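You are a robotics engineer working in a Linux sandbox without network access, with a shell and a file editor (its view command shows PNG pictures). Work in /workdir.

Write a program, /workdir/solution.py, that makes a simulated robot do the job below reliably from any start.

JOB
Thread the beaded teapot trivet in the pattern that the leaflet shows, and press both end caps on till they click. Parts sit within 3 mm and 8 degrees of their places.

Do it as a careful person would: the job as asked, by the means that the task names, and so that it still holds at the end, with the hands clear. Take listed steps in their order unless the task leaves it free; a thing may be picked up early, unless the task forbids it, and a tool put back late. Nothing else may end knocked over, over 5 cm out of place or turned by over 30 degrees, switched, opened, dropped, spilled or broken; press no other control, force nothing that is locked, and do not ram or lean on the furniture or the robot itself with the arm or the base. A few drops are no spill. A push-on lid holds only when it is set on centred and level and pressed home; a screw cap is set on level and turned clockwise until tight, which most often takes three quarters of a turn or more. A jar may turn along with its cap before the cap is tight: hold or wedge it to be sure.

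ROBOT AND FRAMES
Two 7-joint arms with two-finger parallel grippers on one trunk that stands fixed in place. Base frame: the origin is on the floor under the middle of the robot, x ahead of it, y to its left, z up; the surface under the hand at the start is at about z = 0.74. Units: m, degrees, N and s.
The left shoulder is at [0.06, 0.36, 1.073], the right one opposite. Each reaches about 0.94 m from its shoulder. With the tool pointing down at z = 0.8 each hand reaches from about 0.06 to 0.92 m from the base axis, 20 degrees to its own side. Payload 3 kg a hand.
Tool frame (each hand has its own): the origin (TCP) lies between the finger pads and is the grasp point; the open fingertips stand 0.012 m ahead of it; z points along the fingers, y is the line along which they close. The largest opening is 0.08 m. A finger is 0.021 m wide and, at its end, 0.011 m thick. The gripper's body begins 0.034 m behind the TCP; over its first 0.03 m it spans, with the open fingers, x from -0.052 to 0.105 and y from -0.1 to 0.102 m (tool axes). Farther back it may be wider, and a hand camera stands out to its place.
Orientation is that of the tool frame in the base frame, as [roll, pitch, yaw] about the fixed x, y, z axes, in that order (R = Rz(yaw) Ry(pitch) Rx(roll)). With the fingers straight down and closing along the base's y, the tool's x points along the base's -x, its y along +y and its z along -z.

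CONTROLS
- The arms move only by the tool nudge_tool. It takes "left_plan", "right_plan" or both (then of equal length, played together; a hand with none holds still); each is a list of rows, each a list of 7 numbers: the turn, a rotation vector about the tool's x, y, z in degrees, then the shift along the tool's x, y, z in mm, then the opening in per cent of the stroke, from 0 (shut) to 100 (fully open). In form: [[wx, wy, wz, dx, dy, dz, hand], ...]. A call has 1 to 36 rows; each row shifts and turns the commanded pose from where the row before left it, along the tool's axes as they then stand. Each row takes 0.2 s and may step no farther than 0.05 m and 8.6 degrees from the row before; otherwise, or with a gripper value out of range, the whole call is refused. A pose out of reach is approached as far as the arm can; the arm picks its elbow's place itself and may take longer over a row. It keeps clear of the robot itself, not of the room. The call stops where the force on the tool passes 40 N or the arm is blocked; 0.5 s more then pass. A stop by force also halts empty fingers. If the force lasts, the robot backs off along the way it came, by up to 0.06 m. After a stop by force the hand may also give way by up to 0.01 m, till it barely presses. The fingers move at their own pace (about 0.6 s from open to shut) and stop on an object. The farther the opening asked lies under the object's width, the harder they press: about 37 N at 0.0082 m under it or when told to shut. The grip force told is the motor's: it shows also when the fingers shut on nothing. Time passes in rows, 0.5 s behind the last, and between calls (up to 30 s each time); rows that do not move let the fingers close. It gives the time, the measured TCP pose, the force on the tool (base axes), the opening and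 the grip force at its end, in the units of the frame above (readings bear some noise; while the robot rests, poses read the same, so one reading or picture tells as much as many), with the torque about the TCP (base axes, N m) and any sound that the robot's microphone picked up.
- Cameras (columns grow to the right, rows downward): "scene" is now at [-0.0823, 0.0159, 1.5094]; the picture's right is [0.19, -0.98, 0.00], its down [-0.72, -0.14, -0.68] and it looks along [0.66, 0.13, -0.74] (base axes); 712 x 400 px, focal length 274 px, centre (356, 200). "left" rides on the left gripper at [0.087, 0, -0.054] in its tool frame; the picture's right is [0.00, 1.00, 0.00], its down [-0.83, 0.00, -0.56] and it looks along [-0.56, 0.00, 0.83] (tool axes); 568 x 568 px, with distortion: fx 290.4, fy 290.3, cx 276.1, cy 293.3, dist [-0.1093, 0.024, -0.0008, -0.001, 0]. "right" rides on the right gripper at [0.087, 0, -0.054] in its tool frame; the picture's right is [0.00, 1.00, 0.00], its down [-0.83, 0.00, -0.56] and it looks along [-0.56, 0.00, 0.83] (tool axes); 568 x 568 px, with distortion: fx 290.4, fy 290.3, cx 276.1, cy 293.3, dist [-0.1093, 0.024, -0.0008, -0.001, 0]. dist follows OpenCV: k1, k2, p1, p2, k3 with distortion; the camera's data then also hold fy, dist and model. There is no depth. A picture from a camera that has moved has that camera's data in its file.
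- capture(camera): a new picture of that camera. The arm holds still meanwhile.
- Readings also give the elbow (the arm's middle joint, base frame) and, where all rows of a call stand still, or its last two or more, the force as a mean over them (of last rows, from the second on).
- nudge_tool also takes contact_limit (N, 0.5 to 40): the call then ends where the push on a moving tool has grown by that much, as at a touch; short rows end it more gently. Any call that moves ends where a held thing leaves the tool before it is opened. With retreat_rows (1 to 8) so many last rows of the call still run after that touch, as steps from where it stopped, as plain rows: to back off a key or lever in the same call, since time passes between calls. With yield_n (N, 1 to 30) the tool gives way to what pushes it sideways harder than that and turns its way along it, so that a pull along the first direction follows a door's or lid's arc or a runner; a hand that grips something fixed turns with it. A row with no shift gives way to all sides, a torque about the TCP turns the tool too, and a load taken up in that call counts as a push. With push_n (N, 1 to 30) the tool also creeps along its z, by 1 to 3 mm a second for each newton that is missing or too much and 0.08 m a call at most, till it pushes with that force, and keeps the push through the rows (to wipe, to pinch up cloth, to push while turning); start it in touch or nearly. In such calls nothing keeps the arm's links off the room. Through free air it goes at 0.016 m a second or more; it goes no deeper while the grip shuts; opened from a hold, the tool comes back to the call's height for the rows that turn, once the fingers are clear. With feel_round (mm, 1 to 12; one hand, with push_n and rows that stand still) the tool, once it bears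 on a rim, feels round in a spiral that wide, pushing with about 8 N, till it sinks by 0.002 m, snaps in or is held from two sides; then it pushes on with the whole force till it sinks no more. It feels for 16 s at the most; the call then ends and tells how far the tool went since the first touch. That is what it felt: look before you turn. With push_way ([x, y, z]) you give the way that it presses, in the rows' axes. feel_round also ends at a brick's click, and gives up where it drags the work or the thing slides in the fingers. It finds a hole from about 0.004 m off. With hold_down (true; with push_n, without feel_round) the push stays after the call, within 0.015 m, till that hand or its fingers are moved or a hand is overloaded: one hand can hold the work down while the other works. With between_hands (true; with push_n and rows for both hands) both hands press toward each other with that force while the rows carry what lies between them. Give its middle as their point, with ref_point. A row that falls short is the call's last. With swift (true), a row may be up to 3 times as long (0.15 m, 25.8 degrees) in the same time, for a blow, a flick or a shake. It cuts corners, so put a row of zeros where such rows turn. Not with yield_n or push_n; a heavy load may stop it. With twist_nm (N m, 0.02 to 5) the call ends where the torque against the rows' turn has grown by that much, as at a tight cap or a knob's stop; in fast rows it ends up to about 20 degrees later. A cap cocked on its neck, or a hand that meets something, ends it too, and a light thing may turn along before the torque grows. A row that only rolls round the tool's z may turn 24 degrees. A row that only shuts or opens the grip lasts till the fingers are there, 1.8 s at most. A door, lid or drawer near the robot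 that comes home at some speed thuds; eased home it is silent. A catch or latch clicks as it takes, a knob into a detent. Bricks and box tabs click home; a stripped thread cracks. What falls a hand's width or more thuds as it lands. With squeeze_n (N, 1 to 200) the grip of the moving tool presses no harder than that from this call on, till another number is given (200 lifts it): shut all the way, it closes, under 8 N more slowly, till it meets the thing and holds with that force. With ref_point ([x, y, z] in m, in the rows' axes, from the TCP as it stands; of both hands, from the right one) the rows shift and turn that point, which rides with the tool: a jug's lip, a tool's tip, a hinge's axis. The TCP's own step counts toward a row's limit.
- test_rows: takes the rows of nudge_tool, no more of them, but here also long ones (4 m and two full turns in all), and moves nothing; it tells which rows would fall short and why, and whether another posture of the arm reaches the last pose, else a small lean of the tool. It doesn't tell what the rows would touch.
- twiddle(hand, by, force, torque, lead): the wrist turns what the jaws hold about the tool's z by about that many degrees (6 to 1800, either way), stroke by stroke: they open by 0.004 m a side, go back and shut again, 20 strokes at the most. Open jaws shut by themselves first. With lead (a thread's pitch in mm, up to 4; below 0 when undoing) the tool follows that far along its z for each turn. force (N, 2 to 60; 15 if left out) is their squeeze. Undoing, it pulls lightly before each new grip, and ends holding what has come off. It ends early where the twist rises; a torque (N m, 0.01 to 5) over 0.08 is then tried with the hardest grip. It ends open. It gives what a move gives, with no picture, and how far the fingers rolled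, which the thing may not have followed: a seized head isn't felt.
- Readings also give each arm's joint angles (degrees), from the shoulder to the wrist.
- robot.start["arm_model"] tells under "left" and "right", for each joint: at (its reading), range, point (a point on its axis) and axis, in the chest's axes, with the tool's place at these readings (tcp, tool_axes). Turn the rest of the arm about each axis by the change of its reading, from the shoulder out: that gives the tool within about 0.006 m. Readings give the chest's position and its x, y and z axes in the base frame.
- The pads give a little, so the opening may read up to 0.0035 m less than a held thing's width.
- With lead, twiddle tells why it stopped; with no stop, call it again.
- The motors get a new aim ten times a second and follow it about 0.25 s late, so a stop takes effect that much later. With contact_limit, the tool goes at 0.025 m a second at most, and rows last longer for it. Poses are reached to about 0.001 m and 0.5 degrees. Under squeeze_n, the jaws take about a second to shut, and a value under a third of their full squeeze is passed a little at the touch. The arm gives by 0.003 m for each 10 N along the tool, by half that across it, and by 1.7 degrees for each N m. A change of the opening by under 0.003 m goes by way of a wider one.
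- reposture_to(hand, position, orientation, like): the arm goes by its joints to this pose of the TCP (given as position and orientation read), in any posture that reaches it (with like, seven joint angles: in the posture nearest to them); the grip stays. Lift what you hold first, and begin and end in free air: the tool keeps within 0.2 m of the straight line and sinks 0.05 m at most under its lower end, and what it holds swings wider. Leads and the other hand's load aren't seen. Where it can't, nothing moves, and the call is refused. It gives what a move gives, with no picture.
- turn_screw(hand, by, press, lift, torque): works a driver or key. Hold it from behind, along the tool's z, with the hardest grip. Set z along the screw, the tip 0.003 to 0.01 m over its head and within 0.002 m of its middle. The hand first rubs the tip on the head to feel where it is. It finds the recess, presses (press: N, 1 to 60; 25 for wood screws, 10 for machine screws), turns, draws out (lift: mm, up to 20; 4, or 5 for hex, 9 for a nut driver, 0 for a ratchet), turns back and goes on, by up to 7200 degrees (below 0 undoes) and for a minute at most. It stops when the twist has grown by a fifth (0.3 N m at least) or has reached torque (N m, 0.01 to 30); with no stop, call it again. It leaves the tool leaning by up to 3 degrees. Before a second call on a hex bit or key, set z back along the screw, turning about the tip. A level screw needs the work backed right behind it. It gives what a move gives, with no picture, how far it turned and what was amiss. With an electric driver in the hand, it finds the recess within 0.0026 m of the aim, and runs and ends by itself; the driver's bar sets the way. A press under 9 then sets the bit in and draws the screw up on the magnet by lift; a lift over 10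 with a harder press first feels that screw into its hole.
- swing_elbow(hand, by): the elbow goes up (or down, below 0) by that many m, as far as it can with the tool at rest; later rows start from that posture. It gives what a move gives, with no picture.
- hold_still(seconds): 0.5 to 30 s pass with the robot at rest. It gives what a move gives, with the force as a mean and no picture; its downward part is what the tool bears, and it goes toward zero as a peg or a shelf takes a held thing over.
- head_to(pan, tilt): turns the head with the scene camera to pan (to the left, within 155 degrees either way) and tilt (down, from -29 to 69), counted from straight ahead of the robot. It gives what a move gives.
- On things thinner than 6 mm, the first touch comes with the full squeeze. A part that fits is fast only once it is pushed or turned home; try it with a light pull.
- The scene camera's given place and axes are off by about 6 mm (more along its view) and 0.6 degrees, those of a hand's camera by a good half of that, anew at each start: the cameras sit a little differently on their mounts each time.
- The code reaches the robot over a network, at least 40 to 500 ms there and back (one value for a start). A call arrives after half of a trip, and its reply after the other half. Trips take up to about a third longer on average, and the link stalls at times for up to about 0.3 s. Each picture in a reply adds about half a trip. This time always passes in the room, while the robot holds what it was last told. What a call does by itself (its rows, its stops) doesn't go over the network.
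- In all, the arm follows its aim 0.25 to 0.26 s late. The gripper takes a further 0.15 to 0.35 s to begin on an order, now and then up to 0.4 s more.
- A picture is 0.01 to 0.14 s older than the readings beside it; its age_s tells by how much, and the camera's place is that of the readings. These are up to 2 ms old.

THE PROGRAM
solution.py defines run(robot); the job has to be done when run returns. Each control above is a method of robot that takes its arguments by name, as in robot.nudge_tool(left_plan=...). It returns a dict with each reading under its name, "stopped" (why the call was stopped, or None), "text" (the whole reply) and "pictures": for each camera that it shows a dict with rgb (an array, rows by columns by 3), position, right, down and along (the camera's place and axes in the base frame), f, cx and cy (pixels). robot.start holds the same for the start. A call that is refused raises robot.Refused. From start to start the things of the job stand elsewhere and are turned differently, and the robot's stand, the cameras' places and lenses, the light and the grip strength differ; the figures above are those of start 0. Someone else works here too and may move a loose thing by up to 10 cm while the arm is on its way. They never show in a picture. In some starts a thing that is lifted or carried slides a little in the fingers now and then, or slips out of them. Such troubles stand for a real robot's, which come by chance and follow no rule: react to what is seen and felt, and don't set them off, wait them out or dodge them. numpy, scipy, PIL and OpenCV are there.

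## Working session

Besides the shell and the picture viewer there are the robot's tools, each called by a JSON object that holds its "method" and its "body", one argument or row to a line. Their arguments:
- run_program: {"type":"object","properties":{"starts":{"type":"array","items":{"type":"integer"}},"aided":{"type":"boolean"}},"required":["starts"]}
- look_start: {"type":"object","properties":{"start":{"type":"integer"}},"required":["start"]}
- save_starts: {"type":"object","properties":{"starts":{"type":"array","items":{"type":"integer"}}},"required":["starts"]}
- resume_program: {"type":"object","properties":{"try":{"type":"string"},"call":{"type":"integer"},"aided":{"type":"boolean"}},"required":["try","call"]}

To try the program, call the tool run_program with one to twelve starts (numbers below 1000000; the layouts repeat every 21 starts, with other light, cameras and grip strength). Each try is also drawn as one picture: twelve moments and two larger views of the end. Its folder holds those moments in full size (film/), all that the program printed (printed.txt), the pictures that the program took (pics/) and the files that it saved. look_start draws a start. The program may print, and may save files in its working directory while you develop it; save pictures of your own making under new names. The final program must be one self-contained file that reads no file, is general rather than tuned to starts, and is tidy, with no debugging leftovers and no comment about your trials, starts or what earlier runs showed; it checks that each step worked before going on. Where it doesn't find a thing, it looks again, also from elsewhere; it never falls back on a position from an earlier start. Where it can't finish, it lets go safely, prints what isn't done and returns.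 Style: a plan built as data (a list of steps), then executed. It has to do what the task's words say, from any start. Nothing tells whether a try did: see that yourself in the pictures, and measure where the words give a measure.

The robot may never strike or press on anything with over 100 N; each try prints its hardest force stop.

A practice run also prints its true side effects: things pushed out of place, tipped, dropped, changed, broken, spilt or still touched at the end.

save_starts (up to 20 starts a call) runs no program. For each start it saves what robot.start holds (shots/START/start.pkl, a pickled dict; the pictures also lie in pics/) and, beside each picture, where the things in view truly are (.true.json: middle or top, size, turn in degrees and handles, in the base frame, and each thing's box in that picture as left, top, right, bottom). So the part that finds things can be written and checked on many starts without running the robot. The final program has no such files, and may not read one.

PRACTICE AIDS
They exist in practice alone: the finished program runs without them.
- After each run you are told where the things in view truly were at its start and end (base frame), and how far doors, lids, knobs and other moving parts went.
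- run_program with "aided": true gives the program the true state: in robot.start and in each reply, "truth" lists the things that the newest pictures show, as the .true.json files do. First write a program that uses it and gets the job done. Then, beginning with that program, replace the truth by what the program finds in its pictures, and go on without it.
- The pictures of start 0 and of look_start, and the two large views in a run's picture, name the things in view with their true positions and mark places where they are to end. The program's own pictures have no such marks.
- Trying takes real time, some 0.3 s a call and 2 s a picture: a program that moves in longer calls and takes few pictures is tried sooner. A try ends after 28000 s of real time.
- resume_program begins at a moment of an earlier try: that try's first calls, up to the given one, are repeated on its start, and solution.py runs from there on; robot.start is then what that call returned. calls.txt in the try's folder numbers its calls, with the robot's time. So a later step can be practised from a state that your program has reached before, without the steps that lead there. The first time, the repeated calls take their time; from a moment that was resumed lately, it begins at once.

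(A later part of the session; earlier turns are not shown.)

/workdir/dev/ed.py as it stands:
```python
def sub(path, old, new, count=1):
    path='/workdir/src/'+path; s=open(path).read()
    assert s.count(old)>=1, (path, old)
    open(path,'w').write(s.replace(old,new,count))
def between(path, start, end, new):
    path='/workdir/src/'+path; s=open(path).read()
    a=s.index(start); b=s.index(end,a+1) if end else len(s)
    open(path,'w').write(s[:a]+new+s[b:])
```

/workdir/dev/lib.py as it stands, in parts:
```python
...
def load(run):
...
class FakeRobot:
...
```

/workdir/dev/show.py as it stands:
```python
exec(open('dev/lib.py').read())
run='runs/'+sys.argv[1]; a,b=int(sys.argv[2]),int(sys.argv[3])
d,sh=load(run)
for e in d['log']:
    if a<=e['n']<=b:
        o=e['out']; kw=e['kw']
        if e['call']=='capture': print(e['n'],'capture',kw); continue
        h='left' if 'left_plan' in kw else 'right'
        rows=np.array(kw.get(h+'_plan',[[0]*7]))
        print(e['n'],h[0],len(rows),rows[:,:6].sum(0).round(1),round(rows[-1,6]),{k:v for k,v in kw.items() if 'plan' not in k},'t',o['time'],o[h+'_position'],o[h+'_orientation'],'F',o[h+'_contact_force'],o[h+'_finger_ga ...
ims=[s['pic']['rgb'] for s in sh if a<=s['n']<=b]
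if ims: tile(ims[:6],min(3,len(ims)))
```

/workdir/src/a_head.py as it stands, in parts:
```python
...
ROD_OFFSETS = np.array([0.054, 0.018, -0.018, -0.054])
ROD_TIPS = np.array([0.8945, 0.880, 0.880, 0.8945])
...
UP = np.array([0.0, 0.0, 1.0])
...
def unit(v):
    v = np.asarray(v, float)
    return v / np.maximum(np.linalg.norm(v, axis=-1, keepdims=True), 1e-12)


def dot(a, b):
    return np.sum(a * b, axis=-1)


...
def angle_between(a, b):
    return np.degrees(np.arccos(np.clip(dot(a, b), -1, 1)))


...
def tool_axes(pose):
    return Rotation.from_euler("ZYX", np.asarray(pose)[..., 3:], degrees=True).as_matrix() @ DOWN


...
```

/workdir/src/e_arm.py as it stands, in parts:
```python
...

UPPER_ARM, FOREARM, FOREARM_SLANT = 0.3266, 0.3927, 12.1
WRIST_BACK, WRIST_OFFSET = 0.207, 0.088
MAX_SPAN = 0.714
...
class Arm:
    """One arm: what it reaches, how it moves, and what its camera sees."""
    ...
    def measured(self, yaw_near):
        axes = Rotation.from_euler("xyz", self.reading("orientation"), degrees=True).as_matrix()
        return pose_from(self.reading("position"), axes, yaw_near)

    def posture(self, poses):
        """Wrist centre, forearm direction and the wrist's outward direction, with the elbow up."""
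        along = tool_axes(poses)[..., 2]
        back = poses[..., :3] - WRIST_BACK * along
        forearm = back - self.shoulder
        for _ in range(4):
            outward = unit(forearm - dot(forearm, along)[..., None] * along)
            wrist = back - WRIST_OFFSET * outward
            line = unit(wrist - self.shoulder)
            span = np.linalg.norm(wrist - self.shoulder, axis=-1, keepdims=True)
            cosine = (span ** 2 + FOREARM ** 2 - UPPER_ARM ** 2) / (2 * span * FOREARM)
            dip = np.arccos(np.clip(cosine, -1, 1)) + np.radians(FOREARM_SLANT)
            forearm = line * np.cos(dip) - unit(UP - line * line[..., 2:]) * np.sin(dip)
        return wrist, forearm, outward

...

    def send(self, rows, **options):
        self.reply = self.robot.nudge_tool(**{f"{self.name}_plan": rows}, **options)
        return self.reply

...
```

View /tmp/a.png

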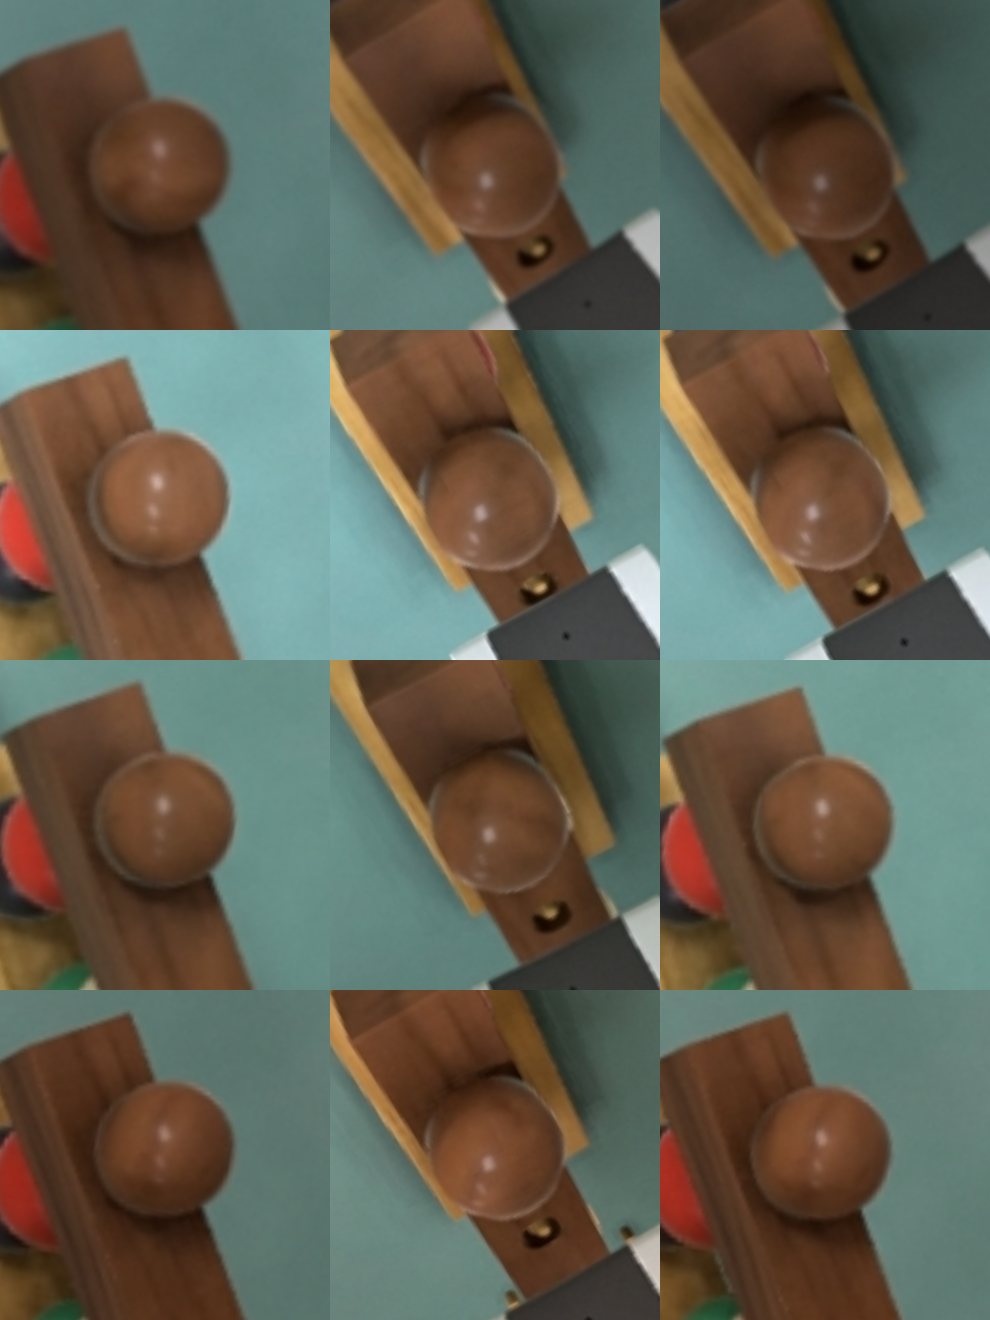

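```bash
cd /workdir; cat > /tmp/t.py <<'E'
exec(open('dev/lib.py').read())
for r,a in ((7,370),(15,347),(9,370),(5,398),(19,468),(11,553)):
    d,sh=load(f'runs/022_start{r}'); seen=None
    for e in d['log']:
        o=e['out']
        if e['n']<a: continue
        caps=[(t.get('centre'),t['tilt'],t['yaw'],t['foot_top_z']) for t in o.get('truth') or [] if ('cap' in t['name'] or 'dark' in t['name']) and t.get('centre') and t['centre'][2]>0.87]
        if caps and caps!=seen: print(r,e['n'],caps); seen=caps
E
python3 /tmp/t.py | cut -c1-220; python3 dev/show.py 022_start15 350 366 | cut -c1-250;  python3 dev/show.py 022_start9 373 386 | cut -c1-250
```

```text
9 370 [([0.605, 0.155, 0.873], 0, 90.0, [0.865, 0.881])]
9 372 [([0.605, 0.155, 0.873], 0, 90.0, [0.865, 0.881]), ([0.659, 0.21, 0.918], 1, -66.0, [0.908, 0.927])]
9 381 [([0.605, 0.155, 0.873], 0, 90.0, [0.865, 0.881]), ([0.605, 0.209, 0.893], 0, -67.0, [0.884, 0.902])]
9 383 [([0.606, 0.155, 0.873], 0, 90.0, [0.865, 0.881]), ([0.606, 0.209, 0.892], 0, -67.0, [0.882, 0.901])]
9 384 [([0.605, 0.155, 0.873], 0, 90.0, [0.865, 0.881]), ([0.605, 0.209, 0.892], 0, -67.0, [0.883, 0.901])]
9 423 [([0.605, 0.155, 0.873], 0, 90.0, [0.865, 0.881])]
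5 398 [([0.654, 0.156, 0.873], 0, -90.0, [0.865, 0.881])]
5 409 [([0.654, 0.156, 0.873], 0, -90.0, [0.865, 0.881]), ([0.655, 0.209, 0.893], 0, 37.0, [0.884, 0.902])]
5 411 [([0.656, 0.156, 0.873], 1, -90.0, [0.865, 0.882]), ([0.657, 0.209, 0.892], 1, 37.0, [0.882, 0.901])]
5 412 [([0.654, 0.156, 0.873], 0, -90.0, [0.865, 0.881]), ([0.655, 0.209, 0.892], 0, 37.0, [0.883, 0.901])]
5 457 [([0.654, 0.156, 0.873], 0, -90.0, [0.865, 0.881])]
5 477 [([0.654, 0.156, 0.873], 0, -90.0, [0.865, 0.881]), ([0.709, 0.101, 0.904], 1, -19.0, [0.895, 0.913])]
5 486 [([0.654, 0.156, 0.873], 0, -90.0, [0.865, 0.881]), ([0.655, 0.209, 0.892], 0, 37.0, [0.883, 0.901]), ([0.655, 0.103, 0.896], 18, -18.0, [0.884, 0.909])]
5 487 [([0.654, 0.156, 0.873], 0, -90.0, [0.865, 0.881]), ([0.655, 0.209, 0.892], 0, 37.0, [0.883, 0.901]), ([0.655, 0.101, 0.893], 0, -14.0, [0.884, 0.902])]
5 488 [([0.655, 0.155, 0.873], 0, -90.0, [0.865, 0.882]), ([0.656, 0.209, 0.892], 0, 37.0, [0.883, 0.901]), ([0.656, 0.101, 0.892], 0, -14.0, [0.882, 0.901])]
5 489 [([0.655, 0.156, 0.873], 0, -90.0, [0.865, 0.881]), ([0.655, 0.209, 0.892], 0, 37.0, [0.883, 0.901]), ([0.655, 0.101, 0.892], 0, -14.0, [0.883, 0.901])]
350 capture {'camera': 'left'}
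351 l 7 [  0.    0.    0.   -0.8 -54.4  -2.3] 0 {} t 857.2 [0.6558, 0.2084, 0.9186] [-179.9, 0.1, 90.8] F [-0.4, 0.0, -0.2] 0.02  []
352 l 9 [ 0.   0.   0.   0.   0.  19.4] 0 {'contact_limit': 4} t 859.8 [0.6549, 0.2089, 0.9005] [-179.9, 0.0, 90.8] F [0.0, -0.3, -0.5] 0.02  []
353 l 2 [0. 0. 0. 0. 0. 0.] 37 {'squeeze_n': 200} t 861.3 [0.6549, 0.2089, 0.9005] [-179.9, 0.0, 90.8] F [0.5, 0.0, 0.5] 0.0297  []
354 l 5 [  0.    0.    0.    0.    0.  -31.8] 37 {} t 863.2 [0.656, 0.2093, 0.9319] [-179.9, 0.0, 90.8] F [0.2, -0.1, -1.2] 0.0297  []
355 l 10 [  0.    0.  -55.  -29.3 -31.7 -57.6] 100 {} t 866.0 [0.638, 0.1664, 0.9897] [179.9, 0.2, 145.7] F [-0.4, -0.6, -0.2] 0.0798  []
356 capture {'camera': 'left'}
357 l 10 [ 0.   0.  55.  25.3 35.3 57.6] 0 {} t 869.4 [0.6551, 0.2079, 0.9317] [-179.9, -0.1, 90.3] F [0.7, -0.4, 0.8] 0.0001  []
358 capture {'camera': 'left'}
359 l 10 [ 0.   0.   0.   1.6 -0.5 22.5] 0 {'contact_limit': 2} t 872.3 [0.6553, 0.2098, 0.914] [-179.9, -0.1, 90.4] F [-0.5, 0.9, 0.3] 0.0001 stopped in row 8 (left hand): the force on the tool changed by as much as was asked; the c ['heard: snap']
360 l 8 [0. 0. 0. 0. 0. 0.] 0 {'push_n': 18} t 874.7 [0.6563, 0.2097, 0.9138] [179.6, 0.1, 90.4] F [-0.1, 1.1, 17.2] 0.0001  []
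361 l 8 [0. 0. 0. 0. 0. 0.] 0 {'push_n': 24} t 877.2 [0.6578, 0.2096, 0.9137] [179.5, 0.1, 90.4] F [-1.4, 0.7, 24.5] 0.0001  []
362 l 8 [0. 0. 0. 0. 0. 0.] 0 {'push_n': 30} t 879.6 [0.6586, 0.2095, 0.9138] [179.3, 0.1, 90.4] F [-1.4, 1.6, 30.5] 0.0001  []
363 l 5 [  0.    0.    0.   -0.    0.3 -21.2] 0 {} t 881.5 [0.6545, 0.2097, 0.9172] [179.9, -0.1, 90.4] F [-0.3, -0.1, 1.2] 0.0001  []
364 l 5 [ -0.6  -0.2  -0.   -0.2   4.2 -17.8] 0 {} t 883.4 [0.6585, 0.2097, 0.935] [179.3, 0.3, 90.4] F [0.0, 0.6, 0.8] 0.0001  []
365 l 2 [ 0.7  0.1  0.4 -0.  -4.3 -0. ] 0 {} t 884.6 [0.6556, 0.2103, 0.9346] [179.8, 0.4, 90.4] F [-0.4, 0.7, -0.4] 0.0001  []
366 capture {'camera': 'left'}
373 capture {'camera': 'left'}
374 l 7 [  0.    0.    0.   -1.  -53.8   4.8] 0 {} t 891.4 [0.6044, 0.2101, 0.9171] [179.5, 0.3, 89.4] F [-0.2, 0.1, -0.5] 0.0197  []
375 l 9 [ 0.   0.   0.   0.   0.  19.2] 0 {'contact_limit': 4} t 893.9 [0.6048, 0.2099, 0.8985] [179.5, 0.3, 89.4] F [0.5, -0.2, -0.6] 0.0197  []
376 l 2 [0. 0. 0. 0. 0. 0.] 37 {'squeeze_n': 200} t 895.4 [0.6048, 0.2099, 0.8985] [179.5, 0.3, 89.4] F [-0.7, 0.7, -0.7] 0.0298  []
377 l 5 [  0.    0.    0.    0.    0.  -40.4] 37 {} t 897.1 [0.6044, 0.2096, 0.9389] [179.5, 0.3, 89.4] F [0.3, -0.4, 0.0] 0.0298  []
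378 l 10 [  0.    0.  -54.9 -28.2 -31.8 -57.6] 100 {} t 899.8 [0.586, 0.1706, 0.9954] [179.7, 0.5, 144.5] F [-0.1, 0.4, 0.4] 0.0796  []
379 capture {'camera': 'left'}
380 l 10 [ 0.   0.  54.9 25.3 35.2 57.6] 0 {} t 902.9 [0.6049, 0.2118, 0.9382] [179.6, 0.3, 89.6] F [0.0, 0.2, 0.7] 0.0  []
381 capture {'camera': 'left'}
382 l 12 [ 0.   0.   0.  -2.3  0.2 29.1] 0 {'contact_limit': 2} t 905.9 [0.6048, 0.21, 0.9142] [179.6, 0.3, 89.7] F [0.2, -0.5, 1.3] 0.0 stopped in row 10 (left hand): the force on the tool changed by as much as was asked; the  []
383 l 8 [0. 0. 0. 0. 0. 0.] 0 {'push_n': 18} t 908.2 [0.6061, 0.2095, 0.9127] [179.0, 0.3, 89.3] F [-0.6, 2.2, 17.0] 0.0  ['heard: snap']
384 l 6 [  0.    0.    0.   -0.1   0.4 -22.3] 0 {} t 910.1 [0.6045, 0.2092, 0.9248] [179.6, 0.4, 89.3] F [-0.4, 0.1, 0.3] 0.0  []
385 l 10 [  0.9   0.8 -55.7 -29.5 -31.8 -57.8] 100 {} t 912.8 [0.5867, 0.1684, 0.9841] [-179.9, -0.4, 145.0] F [0.9, 0.1, 1.2] 0.08  []
386 capture {'camera': 'left'}
```

```bash
cd /workdir; grep -A22 WORLD runs/022_start2/notes.txt | grep -E "WORLD|bar|cap"; grep -E "pick|spot|TROUBLE|search" runs/022_start2/notes.txt | cut -c1-170 | grep -E "bar|spot|TROUBLE|search" | head -12; echo; grep -E "pick black|spot|TROUBLE|search|gap|inspected" runs/022_start12/notes.txt | tail -24 | cut -c1-200; echo; tail -60 runs/022_start16/notes.txt | head -40 | cut -c1-200
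```

```text
[33] WORLD [0.685 0.155] [0.6547 0.156  0.191 ]
[33]     thin pale bar [0.7502 0.1556 0.7564] 3.0 [ 0.0003  1.     -0.0015]
[33]     thick dark bar [0.8443 0.1559 0.7594] 3.0 [ 0.0654  0.9979 -0.0014]
[33]     end cap [ 0.7684 -0.1234  0.7601] 7.2 
[33]     end cap [0.8234 0.32   0.7601] 6.87 
[39] spot [  0.5947   0.2856   0.7686 -60.       0.       0.    ] 0.19
[52] spot [   0.7597    0.33      0.7695 -180.      -15.        0.    ] 0.24
[174] pick thin pale bar [0.7499 0.1559 0.7569] left [  0.7499   0.2331   0.768  -89.9734 -28.       0.    ] 0.034 1.95 0.09 err [-0.4309 -1.2835  2.5708]
[177] spot [  0.775    0.2281   0.7697 -90.     -28.       0.    ] 0.05
[187] pick thin pale bar [0.7754 0.1508 0.7568] left [  0.7754   0.1508   0.7658 -89.8486   0.       0.    ] 0.034 -1.5 0.06 err [-0.4172  0.3997 -0.6685]
[235] spot [ 0.73   -0.0151  0.7684 60.      0.      0.    ] 0.27
[264] spot [ 0.67   -0.1051  0.7689 90.      0.      0.    ] 0.35
[335] spot [ 0.745   0.0147  0.7698 90.     -8.      0.    ] 0.2
[357] TROUBLE no hand gets at the thick dark bar [  0.6367   0.1686   0.9566 -35.       0.       0.    ]
[357] TROUBLE no hand gets at the thick dark bar [  0.6367   0.1686   0.9566 -35.       0.       0.    ]
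[357] TROUBLE no hand gets at the thick dark bar [  0.6367   0.1686   0.9566 -35.       0.       0.    ]
[357] TROUBLE no hand gets at the thick dark bar [  0.6367   0.1686   0.9566 -35.       0.       0.    ]

[205] pick black bead [ 0.5939 -0.2429  0.7629] right [ 0.5939 -0.2429  0.7659 90.      0.      0.    ] 0.038400000000000004 -1.5 0.06 err [-0.8978  0.7835  0.7322]
[208] gap 0.0238
[208] spot [ 0.595  -0.1516  0.77   90.      0.      0.    ] 0.49
[219] pick black bead [ 0.5945 -0.1519  0.7635] left [  0.5945  -0.1519   0.7665 -90.       0.       0.    ] 0.038400000000000004 -1.5 0.06 err [-0.151   0.7101 -7.2726]
[222] gap 0.0245
[236] gap 0.0241
[254] gap 0.024
[276] inspected black bead [0.8773 0.2256 0.7527] [ 0.8477 -0.5217  0.0962] 84.47828453856559 3.0000000000000013
[280] pick black bead [0.8772 0.2256 0.7525] left [  0.8761   0.2256   0.7568   0.     -22.       0.    ] 0.038400000000000004 4.92 0.06 err [-1.2258  3.7142 -3.8727]
[282] TROUBLE the fingers met something on the way to the black bead [  0.884    0.2233   0.7785   0.9    -23.6     -0.3   ]
[288] pick black bead [0.8771 0.2256 0.7526] left [   0.876     0.2256    0.7569 -180.       22.        0.    ] 0.038400000000000004 5.98 0.06 err [-1.8203 -0.4541 -1.1569]
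[290] TROUBLE the fingers met something on the way to the black bead [   0.8819    0.2265    0.7947 -179.5      22.8       0.3   ]
[296] pick black bead [0.8771 0.2256 0.7526] left [  0.876    0.2256   0.7569   0.     -22.       0.    ] 0.038400000000000004 6.84 0.06 err [-1.6853 -2.6303 -1.6565]
[298] TROUBLE the fingers met something on the way to the black bead [  0.8831   0.2266   0.7734   0.7    -23.      -0.7   ]
[304] pick black bead [0.877  0.2256 0.7527] left [   0.8759    0.2256    0.7555 -180.       22.        0.    ] 0.038400000000000004 7.71 0.06 err [-0.5061  1.2571 -2.681 ]
[306] TROUBLE the fingers met something on the way to the black bead [   0.8839    0.2245    0.7965 -179.7      23.3       0.4   ]
[312] pick black bead [0.877  0.2255 0.7531] left [  0.8759   0.2255   0.7558   0.     -22.       0.    ] 0.038400000000000004 8.56 0.06 err [-2.0795  0.1138 -2.1378]
[314] TROUBLE the fingers met something on the way to the black bead [  0.883    0.2247   0.7698   0.4    -22.6     -0.5   ]
[315] TROUBLE the left hand was stopped: stopped in row 2 (left hand): the arm was blocked (forearm on something outside); the commanded pose is now the measured one [  0.8824   0.2252   0.7696   0.4 
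[321] pick black bead [0.8769 0.2256 0.7531] left [   0.8758    0.2256    0.7609 -180.       22.        0.    ] 0.038400000000000004 9.58 0.06 err [-1.6217 -0.3818  0.1148]
[323] TROUBLE the fingers met something on the way to the black bead [   0.8822    0.2239    0.7968 -179.7      23.2       0.4   ]
[329] pick black bead [0.877  0.2256 0.7534] left [  0.8759   0.2256   0.7612   0.     -22.       0.    ] 0.038400000000000004 10.24 0.06 err [-1.6472 -0.0375 -2.9406]
[332] gap 0.0319
[333] TROUBLE the fingers did not close on the black bead [  0.8775   0.2256   0.7642   0.     -22.       0.    ]

[194] pick green bead [0.6259 0.3923 0.7629] left [  0.6259   0.3923   0.7659 -90.       0.       0.    ] 0.038400000000000004 -1.5 0.06 err [-0.5683 -0.3053 -2.9333]
[197] gap 0.024
[197] path 23 0.0 [800 800 800 800 800 800 800 800 800 800 800 800 800 800 816 838 860 880 880 890 890 883 905]
[199] held green bead [0.4127 0.     3.9554] miss 0.33 [0.9755 0.9667 0.6592 8.5216 0.5796]
[201] thread 10 27.2 None [-0.1, -0.3, -0.6]
[205] frame [ 0.606   0.0544 -0.0273] 71 0.8450704225352113 3.0140141913177044e-05
[205] refit [ 0.606   0.0544 -0.0273]
[205] seat 10 [-1.1865 -0.1678  0.5439] 0.89 0.9166666666666666 0.5909550856223855
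[206] elbow left [60.9, 22.4, -33.5, 114.6, 16.3, 47.6, -16.7] [46.2, 19.8, -17.9, 114.8, 8.0, 46.5, -11.2] [-1.0576 -0.3575 -2.5   ]
[218] elbow left [55.4, 60.4, -50.4, 72.9, 19.4, 48.0, 57.6] [40.7, 50.7, -26.4, 73.1, -9.6, 46.8, 71.5] [-0.2804  0.7669 -2.6   ]
[220] axis green bead [0.8122 0.0254 0.5828] 0.76 3
[220] inspected green bead [0.8289 0.1206 0.7522] [0.8122 0.0254 0.5828] 54.3495842034464 3.9908976068629136
[226] pick green bead [0.8289 0.1205 0.7522] left [   0.8281    0.1205    0.7551 -180.       15.        0.    ] 0.038400000000000004 3.18 0.06 err [-0.5994  0.2838 -3.4704]
[229] gap 0.0245
[229] spot [   0.7234    0.2591    0.7704 -150.       44.        0.    ] 0.41
[229] path 13 0.0 [800 800 800 800 800 800 800 800 800 800 800 800 800]
[230] TROUBLE the green bead could not be carried there [   0.8036    0.1532    0.8094 -171.3      23.5       0.8   ]
[230] spot [   0.7234    0.2591    0.7704 -150.       44.        0.    ] 0.31
[230] path 10 0.0 [800 800 800 800 800 800 800 800 800 800]
[231] TROUBLE the green bead could not be carried there [   0.8081    0.1503    0.8131 -170.4      24.6       2.    ]
[231] spot [   0.7234    0.2591    0.7704 -150.       44.        0.    ] 0.32
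[231] path 11 0.0 [800 800 800 800 800 800 800 800 800 800 800]
[232] TROUBLE the green bead could not be carried there [   0.814     0.1456    0.8162 -169.9      25.5       2.9   ]
[232] spot [   0.7234    0.2591    0.7704 -150.       44.        0.    ] 0.33
[232] path 11 0.0 [800 800 800 800 800 800 800 800 800 800 800]
[233] TROUBLE the green bead could not be carried there [   0.8189    0.1416    0.8195 -169.5      26.4       3.7   ]
[233] spot [   0.7234    0.2591    0.7704 -150.       44.        0.    ] 0.34
[233] path 12 0.0 [800 800 800 800 800 800 800 800 800 800 800 800]
[234] TROUBLE the green bead could not be carried there [   0.8246    0.1381    0.8229 -169.1      27.3       4.6   ]
[234] spot [   0.7234    0.2591    0.7704 -150.       44.        0.    ] 0.35
[234] path 12 0.0 [800 800 800 800 800 800 800 800 800 800 800 800]
[235] TROUBLE the green bead could not be carried there [   0.828     0.1322    0.8257 -168.7      28.1       5.4   ]
[235] spot [   0.7234    0.2591    0.7704 -150.       44.        0.    ] 0.37
[235] path 12 0.0 [800 800 800 800 800 800 800 800 800 800 800 800]
[236] TROUBLE the green bead could not be carried there [   0.8323    0.1281    0.8287 -168.2      28.9       6.3   ]
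[236] spot [   0.7234    0.2591    0.7704 -150.       44.        0.    ] 0.38
[236] path 13 0.0 [800 800 800 800 800 800 800 800 800 800 800 800 800]
[237] TROUBLE the green bead could not be carried there [   0.8383    0.1266    0.8326 -167.7      29.8       7.1   ]
[237] spot [   0.7234    0.2591    0.7704 -150.       44.        0.    ] 0.39
[237] path 13 0.0 [800 800 800 800 800 800 800 800 800 800 800 800 800]
```

View /workdir/runs/022_start2/film.png

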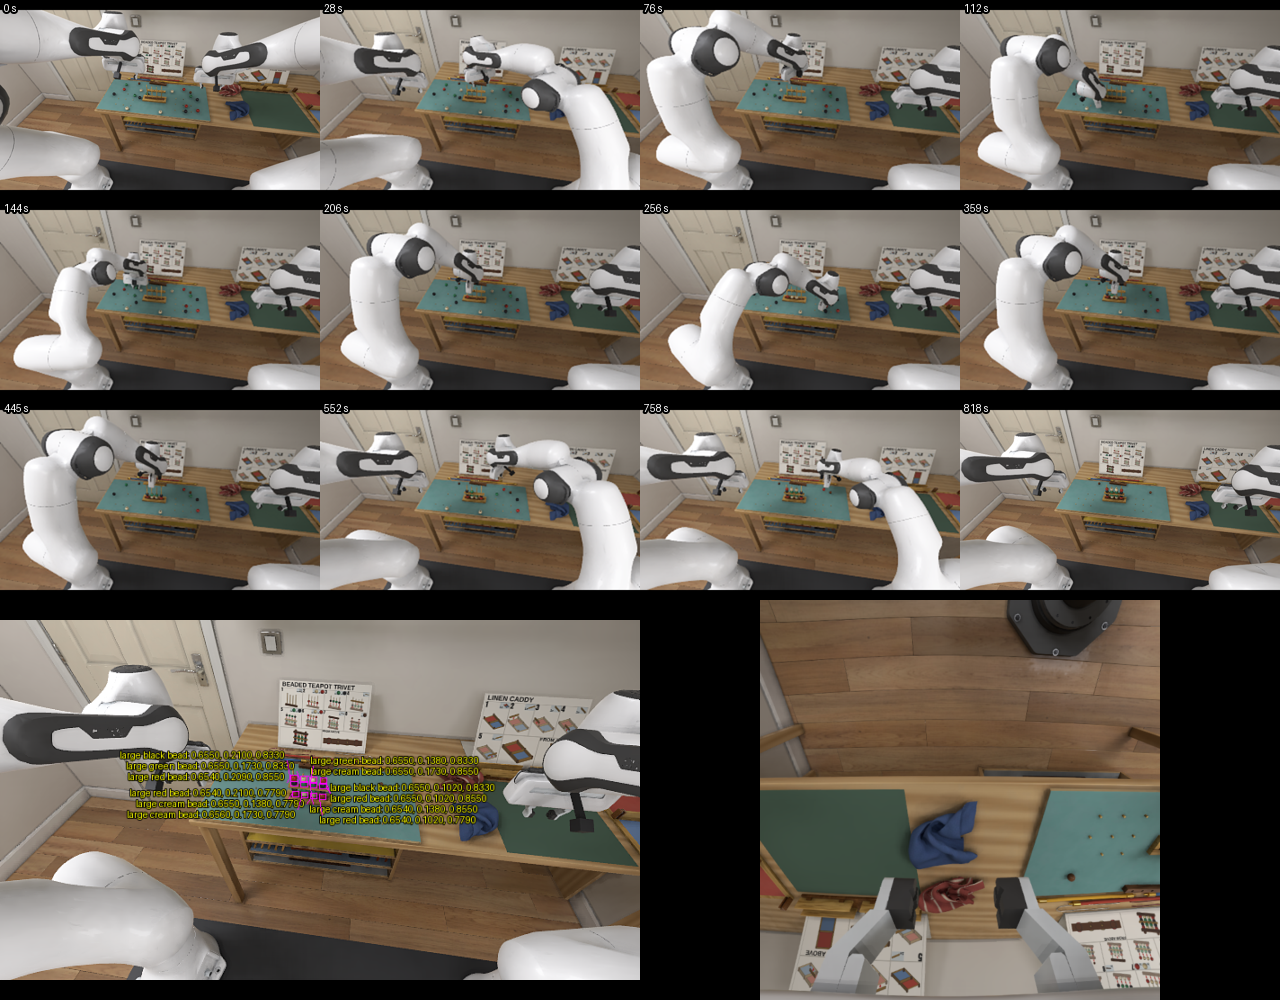

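```bash
cd /workdir; cat > dev/fk.py <<'E'
def fk(start,name,q):
    """frames (R,t) that carry the points of the start posture to this one, per link; and joint points/axes"""
    M=start['arm_model'][name]; c=np.array(start['chest position'])
    R=np.eye(3); t=np.zeros(3); out=[]
    for at,p,a,qq in zip(M['at'],M['point'],M['axis'],q):
        p=np.array(p)+c; r=Rotation.from_rotvec(np.radians(qq-at)*unit(a)).as_matrix()
        out.append((R@p+t,R@unit(a)))
        t=t+R@(p-r@p); R=R@r
    return out,R@(np.array(M['tcp'])+c)+t,R@np.array(M['tool_axes']).T
E
cat > /tmp/t.py <<'E'
exec(open('dev/lib.py').read()); exec(open('dev/fk.py').read())
d,sh=load('runs/022_start12')
import pprint
for n in ('left','right'):
    for k,v in d['start']['arm_model'][n].items(): print(n,k,np.array(v).round(4).tolist())
for r,calls,fr in ((12,(282,290,298,306,314,315,323,331),(0.655,0.105)),(16,(230,231,232,233,234,235,236,237),(0.605,0.055))):
    d,sh=load(f'runs/022_start{r}')
    for e in d['log']:
        if e['n'] in calls:
            o=e['out']; q=o['left_joint angles']; J,tcp,A=fk(d['start'],'left',q)
            w=J[5][0]; z5=J[4][1]*np.sign(J[4][1][0]); y5=J[5][1]*-np.sign(J[5][1][1]); x5=np.cross(y5,z5)
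            print(r,e['n'],q,(tcp-o['left_position']).round(4),'F',o['left_contact_force'],(o['stopped'] or '')[28:90],'wrist',w.round(3))
            for rod in (0,1,3):
                p=np.array([fr[0],fr[1]+ROD_OFFSETS[rod],ROD_TIPS[rod]])-w
                print('      rod',rod,(np.array([p@x5,p@y5,p@z5])*1000).round())
E
python3 /tmp/t.py
```

```text
left at [11.72, 7.63, 6.59, 116.72, -1.06, 55.7, 18.87]
left range [[-164.0, 164.0], [-99.0, 99.0], [-164.0, 164.0], [6.0, 174.0], [-164.0, 164.0], [-33.0, 179.0], [-209.0, 119.0]]
left point [[0.06, 0.36, 0.0], [0.06, 0.36, 0.0], [0.1011, 0.3515, 0.3132], [0.1787, 0.3257, 0.3023], [0.5234, 0.2096, 0.154], [0.5234, 0.2096, 0.154], [0.6067, 0.1812, 0.047]]
left axis [[0.0, 0.0, -1.0], [0.2032, 0.9791, 0.0], [-0.1301, 0.027, -0.9911], [0.3132, 0.9496, -0.0152], [-0.7818, 0.2669, 0.5636], [0.3231, 0.9464, 0.0], [0.0, 0.0, 1.0]]Traceback (most recent call last):
  File "/tmp/t.py", line 5, in <module>
    for k,v in d['start']['arm_model'][n].items(): print(n,k,np.array(v).round(4).tolist())
                                                             ~~~~~~~~~~~~~~~~~^^^
numpy._core._exceptions._UFuncOutputCastingError: Cannot cast ufunc 'multiply' output from dtype('float64') to dtype('bool') with casting rule 'same_kind'
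```

```bash
cd /workdir; sed -i 's/print(n,k,np.array(v).round(4).tolist())/print(n,k,v)/' /tmp/t.py; python3 /tmp/t.py
```

```text
left at [11.72, 7.63, 6.59, 116.72, -1.06, 55.7, 18.87]
left range [[-164.0, 164.0], [-99.0, 99.0], [-164.0, 164.0], [6.0, 174.0], [-164.0, 164.0], [-33.0, 179.0], [-209.0, 119.0]]
left point [[0.06, 0.36, 0.0], [0.06, 0.36, 0.0], [0.1011, 0.3515, 0.3132], [0.1787, 0.3257, 0.3023], [0.5234, 0.2096, 0.154], [0.5234, 0.2096, 0.154], [0.6067, 0.1812, 0.047]]
left axis [[0.0, 0.0, -1.0], [0.2032, 0.9791, 0.0], [-0.1301, 0.027, -0.9911], [0.3132, 0.9496, -0.0152], [-0.7818, 0.2669, 0.5636], [0.3231, 0.9464, 0.0], [0.0, 0.0, 1.0]]
left slides [False, False, False, False, False, False, False]
left tcp [0.6067, 0.1812, -0.053]
left tool_axes [[-1.0, -0.0004, 0.0], [-0.0004, 1.0, 0.0], [0.0, 0.0, -1.0]]
right at [0.98, -3.32, 1.96, 130.21, 0.14, 53.1, 2.82]
right range [[-164.0, 164.0], [-99.0, 99.0], [-164.0, 164.0], [6.0, 174.0], [-164.0, 164.0], [-33.0, 179.0], [-209.0, 119.0]]
right point [[0.06, -0.36, 0.0], [0.06, -0.36, 0.0], [0.0417, -0.3603, 0.3155], [0.124, -0.3561, 0.3202], [0.4801, -0.3382, 0.1557], [0.4801, -0.3382, 0.1557], [0.568, -0.3338, 0.0487]]
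right axis [[0.0, 0.0, 1.0], [-0.017, 0.9999, 0.0], [-0.0579, -0.001, 0.9983], [-0.0512, 0.9987, -0.002], [0.7987, 0.0397, -0.6004], [-0.0497, 0.9988, 0.0], [0.0, 0.0, -1.0]]
right slides [False, False, False, False, False, False, False]
right tcp [0.568, -0.3338, -0.0513]
right tool_axes [[-1.0, -0.0004, 0.0], [-0.0004, 1.0, 0.0], [0.0, 0.0, -1.0]]
12 282 [9.2, 67.9, 0.5, 61.6, -9.2, 27.5, 17.4] [-0.0005  0.0007  0.0003] F [0.6, 0.0, 0.1] ): the arm was blocked (forearm on something outside); the com wrist [0.723 0.249 0.935]
      rod 0 [-49. 109. -15.]
      rod 1 [-50. 145.  -1.]
      rod 3 [-21. 212.  -0.]
12 290 [-0.5, 66.9, 15.2, 62.2, -29.7, 31.5, -154.0] [0.0004 0.0005 0.0007] F [-0.4, 0.5, -0.1] : the arm was blocked (forearm on something outside); the comm wrist [0.729 0.265 0.955]
      rod 0 [-46. 135.   4.]
      rod 1 [-44. 170.  21.]
      rod 3 [ -6. 232.  28.]
12 298 [8.5, 68.6, 1.3, 60.9, -8.9, 28.0, 16.3] [-0.0001 -0.0002  0.0001] F [-0.2, 0.1, 1.6] ): the arm was blocked (forearm on something outside); the com wrist [0.724 0.252 0.931]
      rod 0 [-48. 110. -17.]
      rod 1 [-50. 146.  -3.]
      rod 3 [-22. 214.  -3.]
12 306 [-0.6, 67.2, 15.6, 61.8, -30.2, 31.3, -153.9] [-0.0002  0.0005 -0.0005] F [-1.2, -0.6, 0.1] : the arm was blocked (forearm on something outside); the comm wrist [0.729 0.264 0.955]
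      rod 0 [-46. 134.   3.]
      rod 1 [-44. 169.  20.]
      rod 3 [ -6. 232.  28.]
12 314 [8.6, 69.4, 1.4, 59.8, -9.1, 28.7, 16.2] [ 0.0001 -0.0002 -0.0001] F [0.6, 0.0, -0.4]  wrist [0.726 0.25  0.928]
      rod 0 [-46. 109. -20.]
      rod 1 [-49. 145.  -6.]
      rod 3 [-21. 213.  -5.]
12 315 [8.5, 69.2, 1.5, 60.0, -9.2, 28.9, 16.3] [0.0002 0.     0.0007] F [-0.5, -0.3, -0.1] : the arm was blocked (forearm on something outside); the comm wrist [0.725 0.25  0.929]
      rod 0 [-47. 109. -19.]
      rod 1 [-50. 145.  -5.]
      rod 3 [-21. 213.  -4.]
12 323 [-0.6, 66.8, 15.6, 62.5, -30.2, 31.1, -153.8] [-0.0003 -0.0003 -0.0005] F [0.0, -0.4, -0.1] ): the arm was blocked (forearm on something outside); the com wrist [0.728 0.263 0.955]
      rod 0 [-45. 133.   5.]
      rod 1 [-43. 168.  22.]
      rod 3 [ -5. 230.  30.]
12 331 [8.6, 68.5, 1.4, 61.0, -9.5, 28.7, 16.7] [ 0.     -0.0005 -0.0003] F [-0.4, 0.5, -0.9]  wrist [0.724 0.25  0.931]
      rod 0 [-47. 109. -16.]
      rod 1 [-49. 145.  -2.]
      rod 3 [-21. 213.  -2.]
16 230 [19.1, 51.9, -4.2, 86.6, -17.0, 20.8, -139.6] [-0.0004 -0.0001 -0.0006] F [0.3, -1.0, 0.3] ): the arm was blocked (forearm on something outside); the com wrist [0.652 0.191 0.971]
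      rod 0 [-33. 111.  39.]
      rod 1 [-23. 145.  55.]
      rod 3 [ 23. 202.  55.]
16 231 [19.1, 52.1, -4.2, 86.0, -17.0, 19.7, -138.7] [ 0.0005 -0.0005  0.0008] F [0.5, 0.0, -0.1] : the arm was blocked (forearm on something outside); the comm wrist [0.654 0.19  0.972]
      rod 0 [-35. 111.  38.]
      rod 1 [-26. 145.  54.]
      rod 3 [ 20. 202.  54.]
16 232 [19.1, 52.7, -4.1, 84.8, -17.2, 19.2, -138.1] [0.0003 0.     0.0008] F [0.0, -0.1, 0.5] : the arm was blocked (forearm on something outside); the comm wrist [0.657 0.188 0.973]
      rod 0 [-38. 111.  35.]
      rod 1 [-29. 145.  51.]
      rod 3 [ 18. 202.  51.]
16 233 [19.1, 53.3, -4.0, 83.8, -17.4, 18.6, -137.6] [ 0.      0.0002 -0.0008] F [-0.5, 0.2, 0.1] : the arm was blocked (forearm on something outside); the comm wrist [0.66  0.186 0.972]
      rod 0 [-40. 111.  32.]
      rod 1 [-30. 145.  48.]
      rod 3 [ 16. 201.  49.]
16 234 [19.0, 53.8, -3.9, 82.8, -17.6, 17.9, -137.2] [-0.0002  0.0008 -0.0007] F [0.3, 1.0, 0.4] : the arm was blocked (forearm on something outside); the comm wrist [0.663 0.185 0.972]
      rod 0 [-42. 112.  29.]
      rod 1 [-33. 146.  46.]
      rod 3 [ 14. 202.  47.]
16 235 [19.2, 54.2, -3.8, 81.9, -17.8, 17.4, -136.6] [-0.0001  0.0004 -0.    ] F [1.1, -1.0, 0.4] : the arm was blocked (forearm on something outside); the comm wrist [0.665 0.181 0.972]
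      rod 0 [-45. 110.  28.]
      rod 1 [-36. 143.  44.]
      rod 3 [ 12. 200.  46.]
16 236 [19.3, 54.7, -3.7, 80.8, -17.9, 16.9, -136.1] [ 0.0003 -0.0008  0.0009] F [-0.9, -0.4, -0.3] : the arm was blocked (forearm on something outside); the comm wrist [0.667 0.178 0.973]
      rod 0 [-49. 109.  25.]
      rod 1 [-39. 142.  42.]
      rod 3 [  8. 199.  44.]
16 237 [19.1, 55.3, -3.6, 79.6, -18.1, 16.4, -135.8] [ 0.0002 -0.0007  0.0004] F [0.6, -1.1, 0.2] : the arm was blocked (forearm on something outside); the comm wrist [0.671 0.178 0.973]
      rod 0 [-51. 111.  22.]
      rod 1 [-41. 145.  39.]
      rod 3 [  6. 201.  41.]
```

```bash
cd /workdir; cat > /tmp/t.py <<'E'
exec(open('dev/lib.py').read())
for r in (16,12,5,11):
    d,sh=load(f'runs/022_start{r}'); last=None
    for e in d['log']:
        o=e['out']
        if e['call']=='swing_elbow':
            h=e['kw']['hand']
            print(r,e['n'],h,last[h+'_joint angles'],last[h+'_elbow'],'->',o[h+'_joint angles'],o[h+'_elbow'],round(o['time']-last['time'],1),[l for l in o['text'].split('\n') if 'elbow' in l and '_elbow' not in l])
        if 'left_position' in o: last=o
E
python3 /tmp/t.py | cut -c1-330 | head -24
```

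```text
16 177 left [39.9, -7.3, -30.2, 149.0, -5.6, 37.4, -45.5] [0.1107, 0.37, 1.3972] -> [39.9, -7.3, -30.2, 149.0, -5.7, 37.5, -45.4] [0.1082, 0.3746, 1.3971] 1.2 []
16 192 left [26.3, 15.4, -30.1, 122.9, 11.0, 44.3, -100.9] [0.2158, 0.3279, 1.359] -> [26.3, 15.4, -30.1, 122.9, 10.9, 44.3, -100.8] [0.2158, 0.3279, 1.359] 1.2 []
16 206 left [60.9, 22.4, -33.5, 114.6, 16.3, 47.6, -16.7] [0.1896, 0.2204, 1.3367] -> [46.2, 19.8, -17.9, 114.8, 8.0, 46.5, -11.2] [0.204, 0.2457, 1.3439] 2.9 []
16 218 left [55.4, 60.4, -50.4, 72.9, 19.4, 48.0, 57.6] [0.2839, 0.1498, 1.1834] -> [40.7, 50.7, -26.4, 73.1, -9.6, 46.8, 71.5] [0.3054, 0.1987, 1.2159] 1.8 []
16 251 left [60.5, 36.6, -54.5, 119.9, -29.8, 6.7, -101.2] [0.2291, 0.1966, 1.2945] -> [40.1, 27.1, -33.4, 115.7, -62.6, 16.4, -79.0] [0.2476, 0.2624, 1.3243] 1.9 []
12 8 right [-9.7, 31.5, 32.1, 98.0, -19.8, 56.1, -135.2] [0.2903, -0.3559, 1.3053] -> [-2.4, 29.6, 23.3, 98.1, -13.8, 55.1, -138.8] [0.2847, -0.3376, 1.3111] 1.4 []
12 60 left [1.3, 28.5, 36.9, 106.8, -21.2, 51.7, -131.8] [0.2685, 0.3072, 1.3196] -> [9.0, 26.2, 28.3, 107.1, -15.4, 50.6, -135.4] [0.2562, 0.2877, 1.3239] 1.2 []
12 274 left [41.3, 58.3, -42.6, 70.8, 13.1, 43.1, 52.5] [0.3235, 0.2017, 1.1903] -> [26.2, 51.0, -18.9, 70.8, -15.4, 43.3, 66.2] [0.3351, 0.256, 1.2116] 1.5 []
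5 8 right [-2.6, 36.5, 32.3, 90.3, -21.6, 59.5, -129.4] [0.3078, -0.3299, 1.2846] -> [4.9, 34.2, 22.7, 90.6, -14.7, 58.2, -133.2] [0.296, -0.3085, 1.2902] 1.3 []
5 390 left [57.0, 49.2, -60.7, 97.0, 31.5, 57.0, 69.7] [0.2652, 0.1763, 1.2513] -> [25.9, 31.2, -20.7, 98.3, -5.8, 51.7, 91.8] [0.2797, 0.2912, 1.3028] 1.7 []
5 421 right [57.0, 59.0, -49.9, 74.9, 17.4, 47.5, 58.8] [0.2749, -0.1457, 1.1922] -> [39.1, 48.4, -21.8, 74.9, -15.2, 47.3, 74.9] [0.3016, -0.1996, 1.2257] 1.5 []
5 426 right [-14.8, 49.3, 38.3, 84.8, -8.8, 33.5, -45.9] [0.3504, -0.3848, 1.2305] -> [-6.5, 45.4, 27.4, 84.8, 5.8, 33.3, -54.2] [0.3394, -0.3522, 1.243] 1.2 []
5 460 right [-9.0, 62.6, 50.6, 62.8, -14.1, 71.9, -92.6] [0.3704, -0.3452, 1.1718] -> [13.5, 51.8, 9.3, 62.1, 23.3, 73.7, -108.2] [0.349, -0.2787, 1.2091] 1.8 []
11 8 right [-11.6, 31.2, 30.9, 98.0, -18.7, 55.9, -138.8] [0.2861, -0.3639, 1.3062] -> [-3.9, 29.2, 21.8, 98.3, -12.8, 54.9, -142.3] [0.2823, -0.3469, 1.3131] 1.5 []
11 61 right [-41.3, 41.0, 68.5, 123.2, -15.1, 34.5, -68.7] [0.2829, -0.4565, 1.288] -> [-13.1, 20.7, 39.5, 122.4, 27.0, 37.0, -97.4] [0.2385, -0.3489, 1.3452] 1.8 []
11 65 right [-12.5, 20.5, 38.9, 122.5, 27.4, 37.0, -97.8] [0.238, -0.348, 1.3473] -> [7.7, 17.1, 18.0, 121.6, 37.8, 40.5, -104.4] [0.2234, -0.3125, 1.3523] 1.4 []
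11 173 left [42.4, 11.5, -33.3, 131.5, -10.8, 29.5, 59.1] [0.1845, 0.309, 1.3693] -> [42.4, 11.5, -33.3, 131.5, -10.8, 29.4, 59.1] [0.1845, 0.309, 1.3693] 1.0 []
11 177 left [42.3, 11.3, -33.2, 131.6, -10.9, 29.5, 59.1] [0.1856, 0.3033, 1.3685] -> [42.3, 11.3, -33.2, 131.6, -10.9, 29.5, 59.1] [0.1856, 0.3033, 1.3685] 1.0 []
11 180 right [37.2, 20.0, -30.1, 116.2, 13.6, 47.2, -91.0] [0.2231, -0.2874, 1.3441] -> [37.2, 19.9, -30.1, 116.3, 13.6, 47.1, -91.0] [0.2231, -0.2874, 1.3441] 1.0 []
11 194 right [60.0, 39.4, -31.7, 87.5, 23.0, 59.4, -13.0] [0.2242, -0.1599, 1.2735] -> [56.3, 38.1, -26.9, 87.7, 19.3, 58.6, -11.0] [0.2294, -0.1702, 1.2782] 2.1 []
11 224 left [27.1, -43.3, -39.0, 155.1, -28.5, 63.7, 10.1] [-0.066, 0.4835, 1.3484] -> [10.5, -37.0, -23.5, 156.1, -16.0, 59.2, -0.3] [-0.0594, 0.4152, 1.3733] 1.3 []
11 254 right [30.7, -44.7, -41.8, 154.5, -30.9, 65.4, 12.0] [-0.0663, -0.4974, 1.3424] -> [4.6, -35.4, -17.7, 156.0, -11.6, 58.6, -4.0] [-0.0567, -0.3955, 1.374] 1.5 []
11 303 left [24.0, -41.1, -36.2, 155.1, -25.6, 62.5, 7.4] [-0.0609, 0.4681, 1.3529] -> [-3.1, -34.1, -10.3, 156.2, -6.5, 57.7, -8.4] [-0.0488, 0.3714, 1.3778] 1.5 []
11 313 left [65.7, 50.5, -48.6, 83.6, 26.5, 55.0, 56.5] [0.2354, 0.1351, 1.2329] -> [43.3, 39.9, -17.2, 84.4, -4.0, 51.8, 72.6] [0.269, 0.2012, 1.2641] 1.7 []
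```

```bash
cd /workdir; cp -r src /tmp/src_v2; cat > /tmp/e.py <<'E'
exec(open('dev/ed.py').read())
f='e_arm.py'
sub(f,"UPPER_ARM, FOREARM, FOREARM_SLANT = 0.3266, 0.3927, 12.1\n","UPPER_ARM, UPPER_ARM_SLANT, FOREARM, FOREARM_SLANT = 0.3266, 14.6, 0.3927, 12.1\n")
between(f,"    def posture(self, poses):","    def send(self",'''    def posture(self, poses, swivel=0.0):
        """Wrist centre, forearm direction and the wrist's outward direction; with the elbow up, or swung aside."""
        along = tool_axes(poses)[..., 2]
        back = poses[..., :3] - WRIST_BACK * along
        forearm = back - self.shoulder
        for _ in range(5):
            outward = unit(forearm - dot(forearm, along)[..., None] * along)
            wrist = back - WRIST_OFFSET * outward
            line = unit(wrist - self.shoulder)
            span = np.linalg.norm(wrist - self.shoulder, axis=-1, keepdims=True)
            cosine = (span ** 2 + FOREARM ** 2 - UPPER_ARM ** 2) / (2 * span * FOREARM)
            dip = np.arccos(np.clip(cosine, -1, 1)) + np.radians(FOREARM_SLANT)
            up = unit(UP - line * line[..., 2:])
            up = up * np.cos(np.radians(swivel)) + np.cross(line, up) * np.sin(np.radians(swivel))
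            forearm = line * np.cos(dip) - up * np.sin(dip)
        return wrist, forearm, outward

    def joints(self, poses):
        """The joint angles with the elbow up, and the distance from the shoulder to the wrist."""
        wrist, forearm, outward = self.posture(poses)
        axes = tool_axes(poses)
        span = np.linalg.norm(wrist - self.shoulder, axis=-1)
        heading = np.degrees(np.arctan2(forearm[..., 1], forearm[..., 0]))
        cosine = (span ** 2 - UPPER_ARM ** 2 - FOREARM ** 2) / (2 * UPPER_ARM * FOREARM)
        elbow = np.degrees(np.arccos(np.clip(cosine, -1, 1))) + UPPER_ARM_SLANT + FOREARM_SLANT
        level, hinge = np.cross(UP, forearm), np.cross(forearm, axes[..., 2])
        roll = np.degrees(np.arctan2(dot(np.cross(hinge, level), forearm), dot(hinge, level)))
        twist = np.degrees(np.arctan2(-dot(outward, axes[..., 1]), -dot(outward, axes[..., 0])))
        twist += 360 * np.round((poses[..., 3] - heading - twist) / 360)
        return np.stack([-self.side * heading, angle_between(forearm, UP) - elbow, 0 * span, elbow, self.side * roll,
                         angle_between(forearm, axes[..., 2]), self.side * twist], axis=-1), span

    def reaches(self, poses, spare=0.0, least_bend=17):
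        joints, span = self.joints(poses)
        bend = joints[..., 5] + 14 * np.all(np.abs(poses[..., 4:]) < 2, axis=-1)
        return (span < self.max_span - spare) & (span > 0.27) & (bend > least_bend) & (np.abs(joints[..., 6] + 45) < 152)

''')
E
python3 /tmp/e.py; cat > /tmp/t.py <<'E'
exec(open('dev/lib.py').read()); exec(open('dev/fk.py').read())
d,sh=load('runs/022_start12'); k=0; sinks=[]
for e in d['log']:
    o=e['out']
    if e['call']!='nudge_tool': continue
    h='left' if 'left_plan' in e['kw'] else 'right'
    arm=Arm(FakeRobot(d['start']),h); arm.reply=o
    q=np.array(o[h+'_joint angles']); pose=arm.measured(arm.side*(q[6]-q[0]))
    j,span=arm.joints(pose)
    if abs(q[2])<2.5 and k<10 and e['n']%3==0: print(e['n'],h,q,j.round(1),round(span,4)); k+=1
    path=[fk(d['start'],h,q+(j-q)*s)[1] for s in np.linspace(0,1,9)]
    sinks.append((q[2],(np.array(path)-path[0])[:,2].min(),np.linalg.norm(np.array(path)-path[0],axis=1).max(),np.linalg.norm(path[-1]-path[0])))
s=np.array(sinks); print(s[np.argsort(-s[:,2])[:8]]); print(s[:,3].max())
E
python3 /tmp/t.py
```

```text
30 left [ 24.   24.   -2.3 102.    1.3  53.9  66. ] [ 21.9  24.    0.  101.9   0.   54.   66.8] 0.5712
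234 left [ -2.8  16.3   2.2 141.9  -1.7  21.3 -88.8] [ -0.4  16.4   0.  141.8   0.   21.4 -90. ] 0.39
243 left [ 24.2  22.   -1.5 110.4   0.4  47.2 -12.2] [ 22.8  22.    0.  110.4  -0.4  47.2 -11.7] 0.5376
255 left [ 21.8  37.1   1.3  90.2  -1.3  52.5 -65.9] [ 22.9  37.1   0.   90.2  -0.4  52.5 -66.4] 0.6127
258 left [ 24.3  32.8   0.1 103.1  -0.4  43.9 -64.9] [ 24.4  32.9   0.  103.1  -0.4  43.9 -64.8] 0.5668
279 left [ 8.7 61.7  1.  67.4 -9.6 29.4 16.8] [ 9.3 61.7  0.  67.4 -8.2 29.3 16.1] 0.6749
282 left [ 9.2 67.9  0.5 61.6 -9.2 27.5 17.4] [ 9.6 68.2  0.  61.2 -8.4 27.6 17.1] 0.6872
297 left [ 8.3 61.8  1.7 66.4 -9.3 30.5 16. ] [ 9.5 61.8  0.  66.4 -6.8 30.5 14.8] 0.6769
315 left [ 8.5 69.2  1.5 60.  -9.2 28.9 16.3] [ 9.5 69.3  0.  59.9 -6.7 28.9 15. ] 0.6896
330 left [ 8.3 61.5  1.8 66.4 -9.8 31.1 16.4] [ 9.6 61.6  0.  66.4 -7.1 30.9 15.1] 0.677
[[-42.6     -0.0341   0.0361   0.0005]
 [ 30.6     -0.0136   0.0155   0.0003]
 [ 36.9     -0.0147   0.0155   0.0007]
 [ 28.7     -0.0129   0.0149   0.0008]
 [ 27.2     -0.012    0.0142   0.0011]
 [ 26.4     -0.0115   0.0138   0.0011]
 [ 26.4     -0.0115   0.0138   0.0012]
 [ 32.1     -0.012    0.0125   0.0006]]
0.0018752519849251344
```

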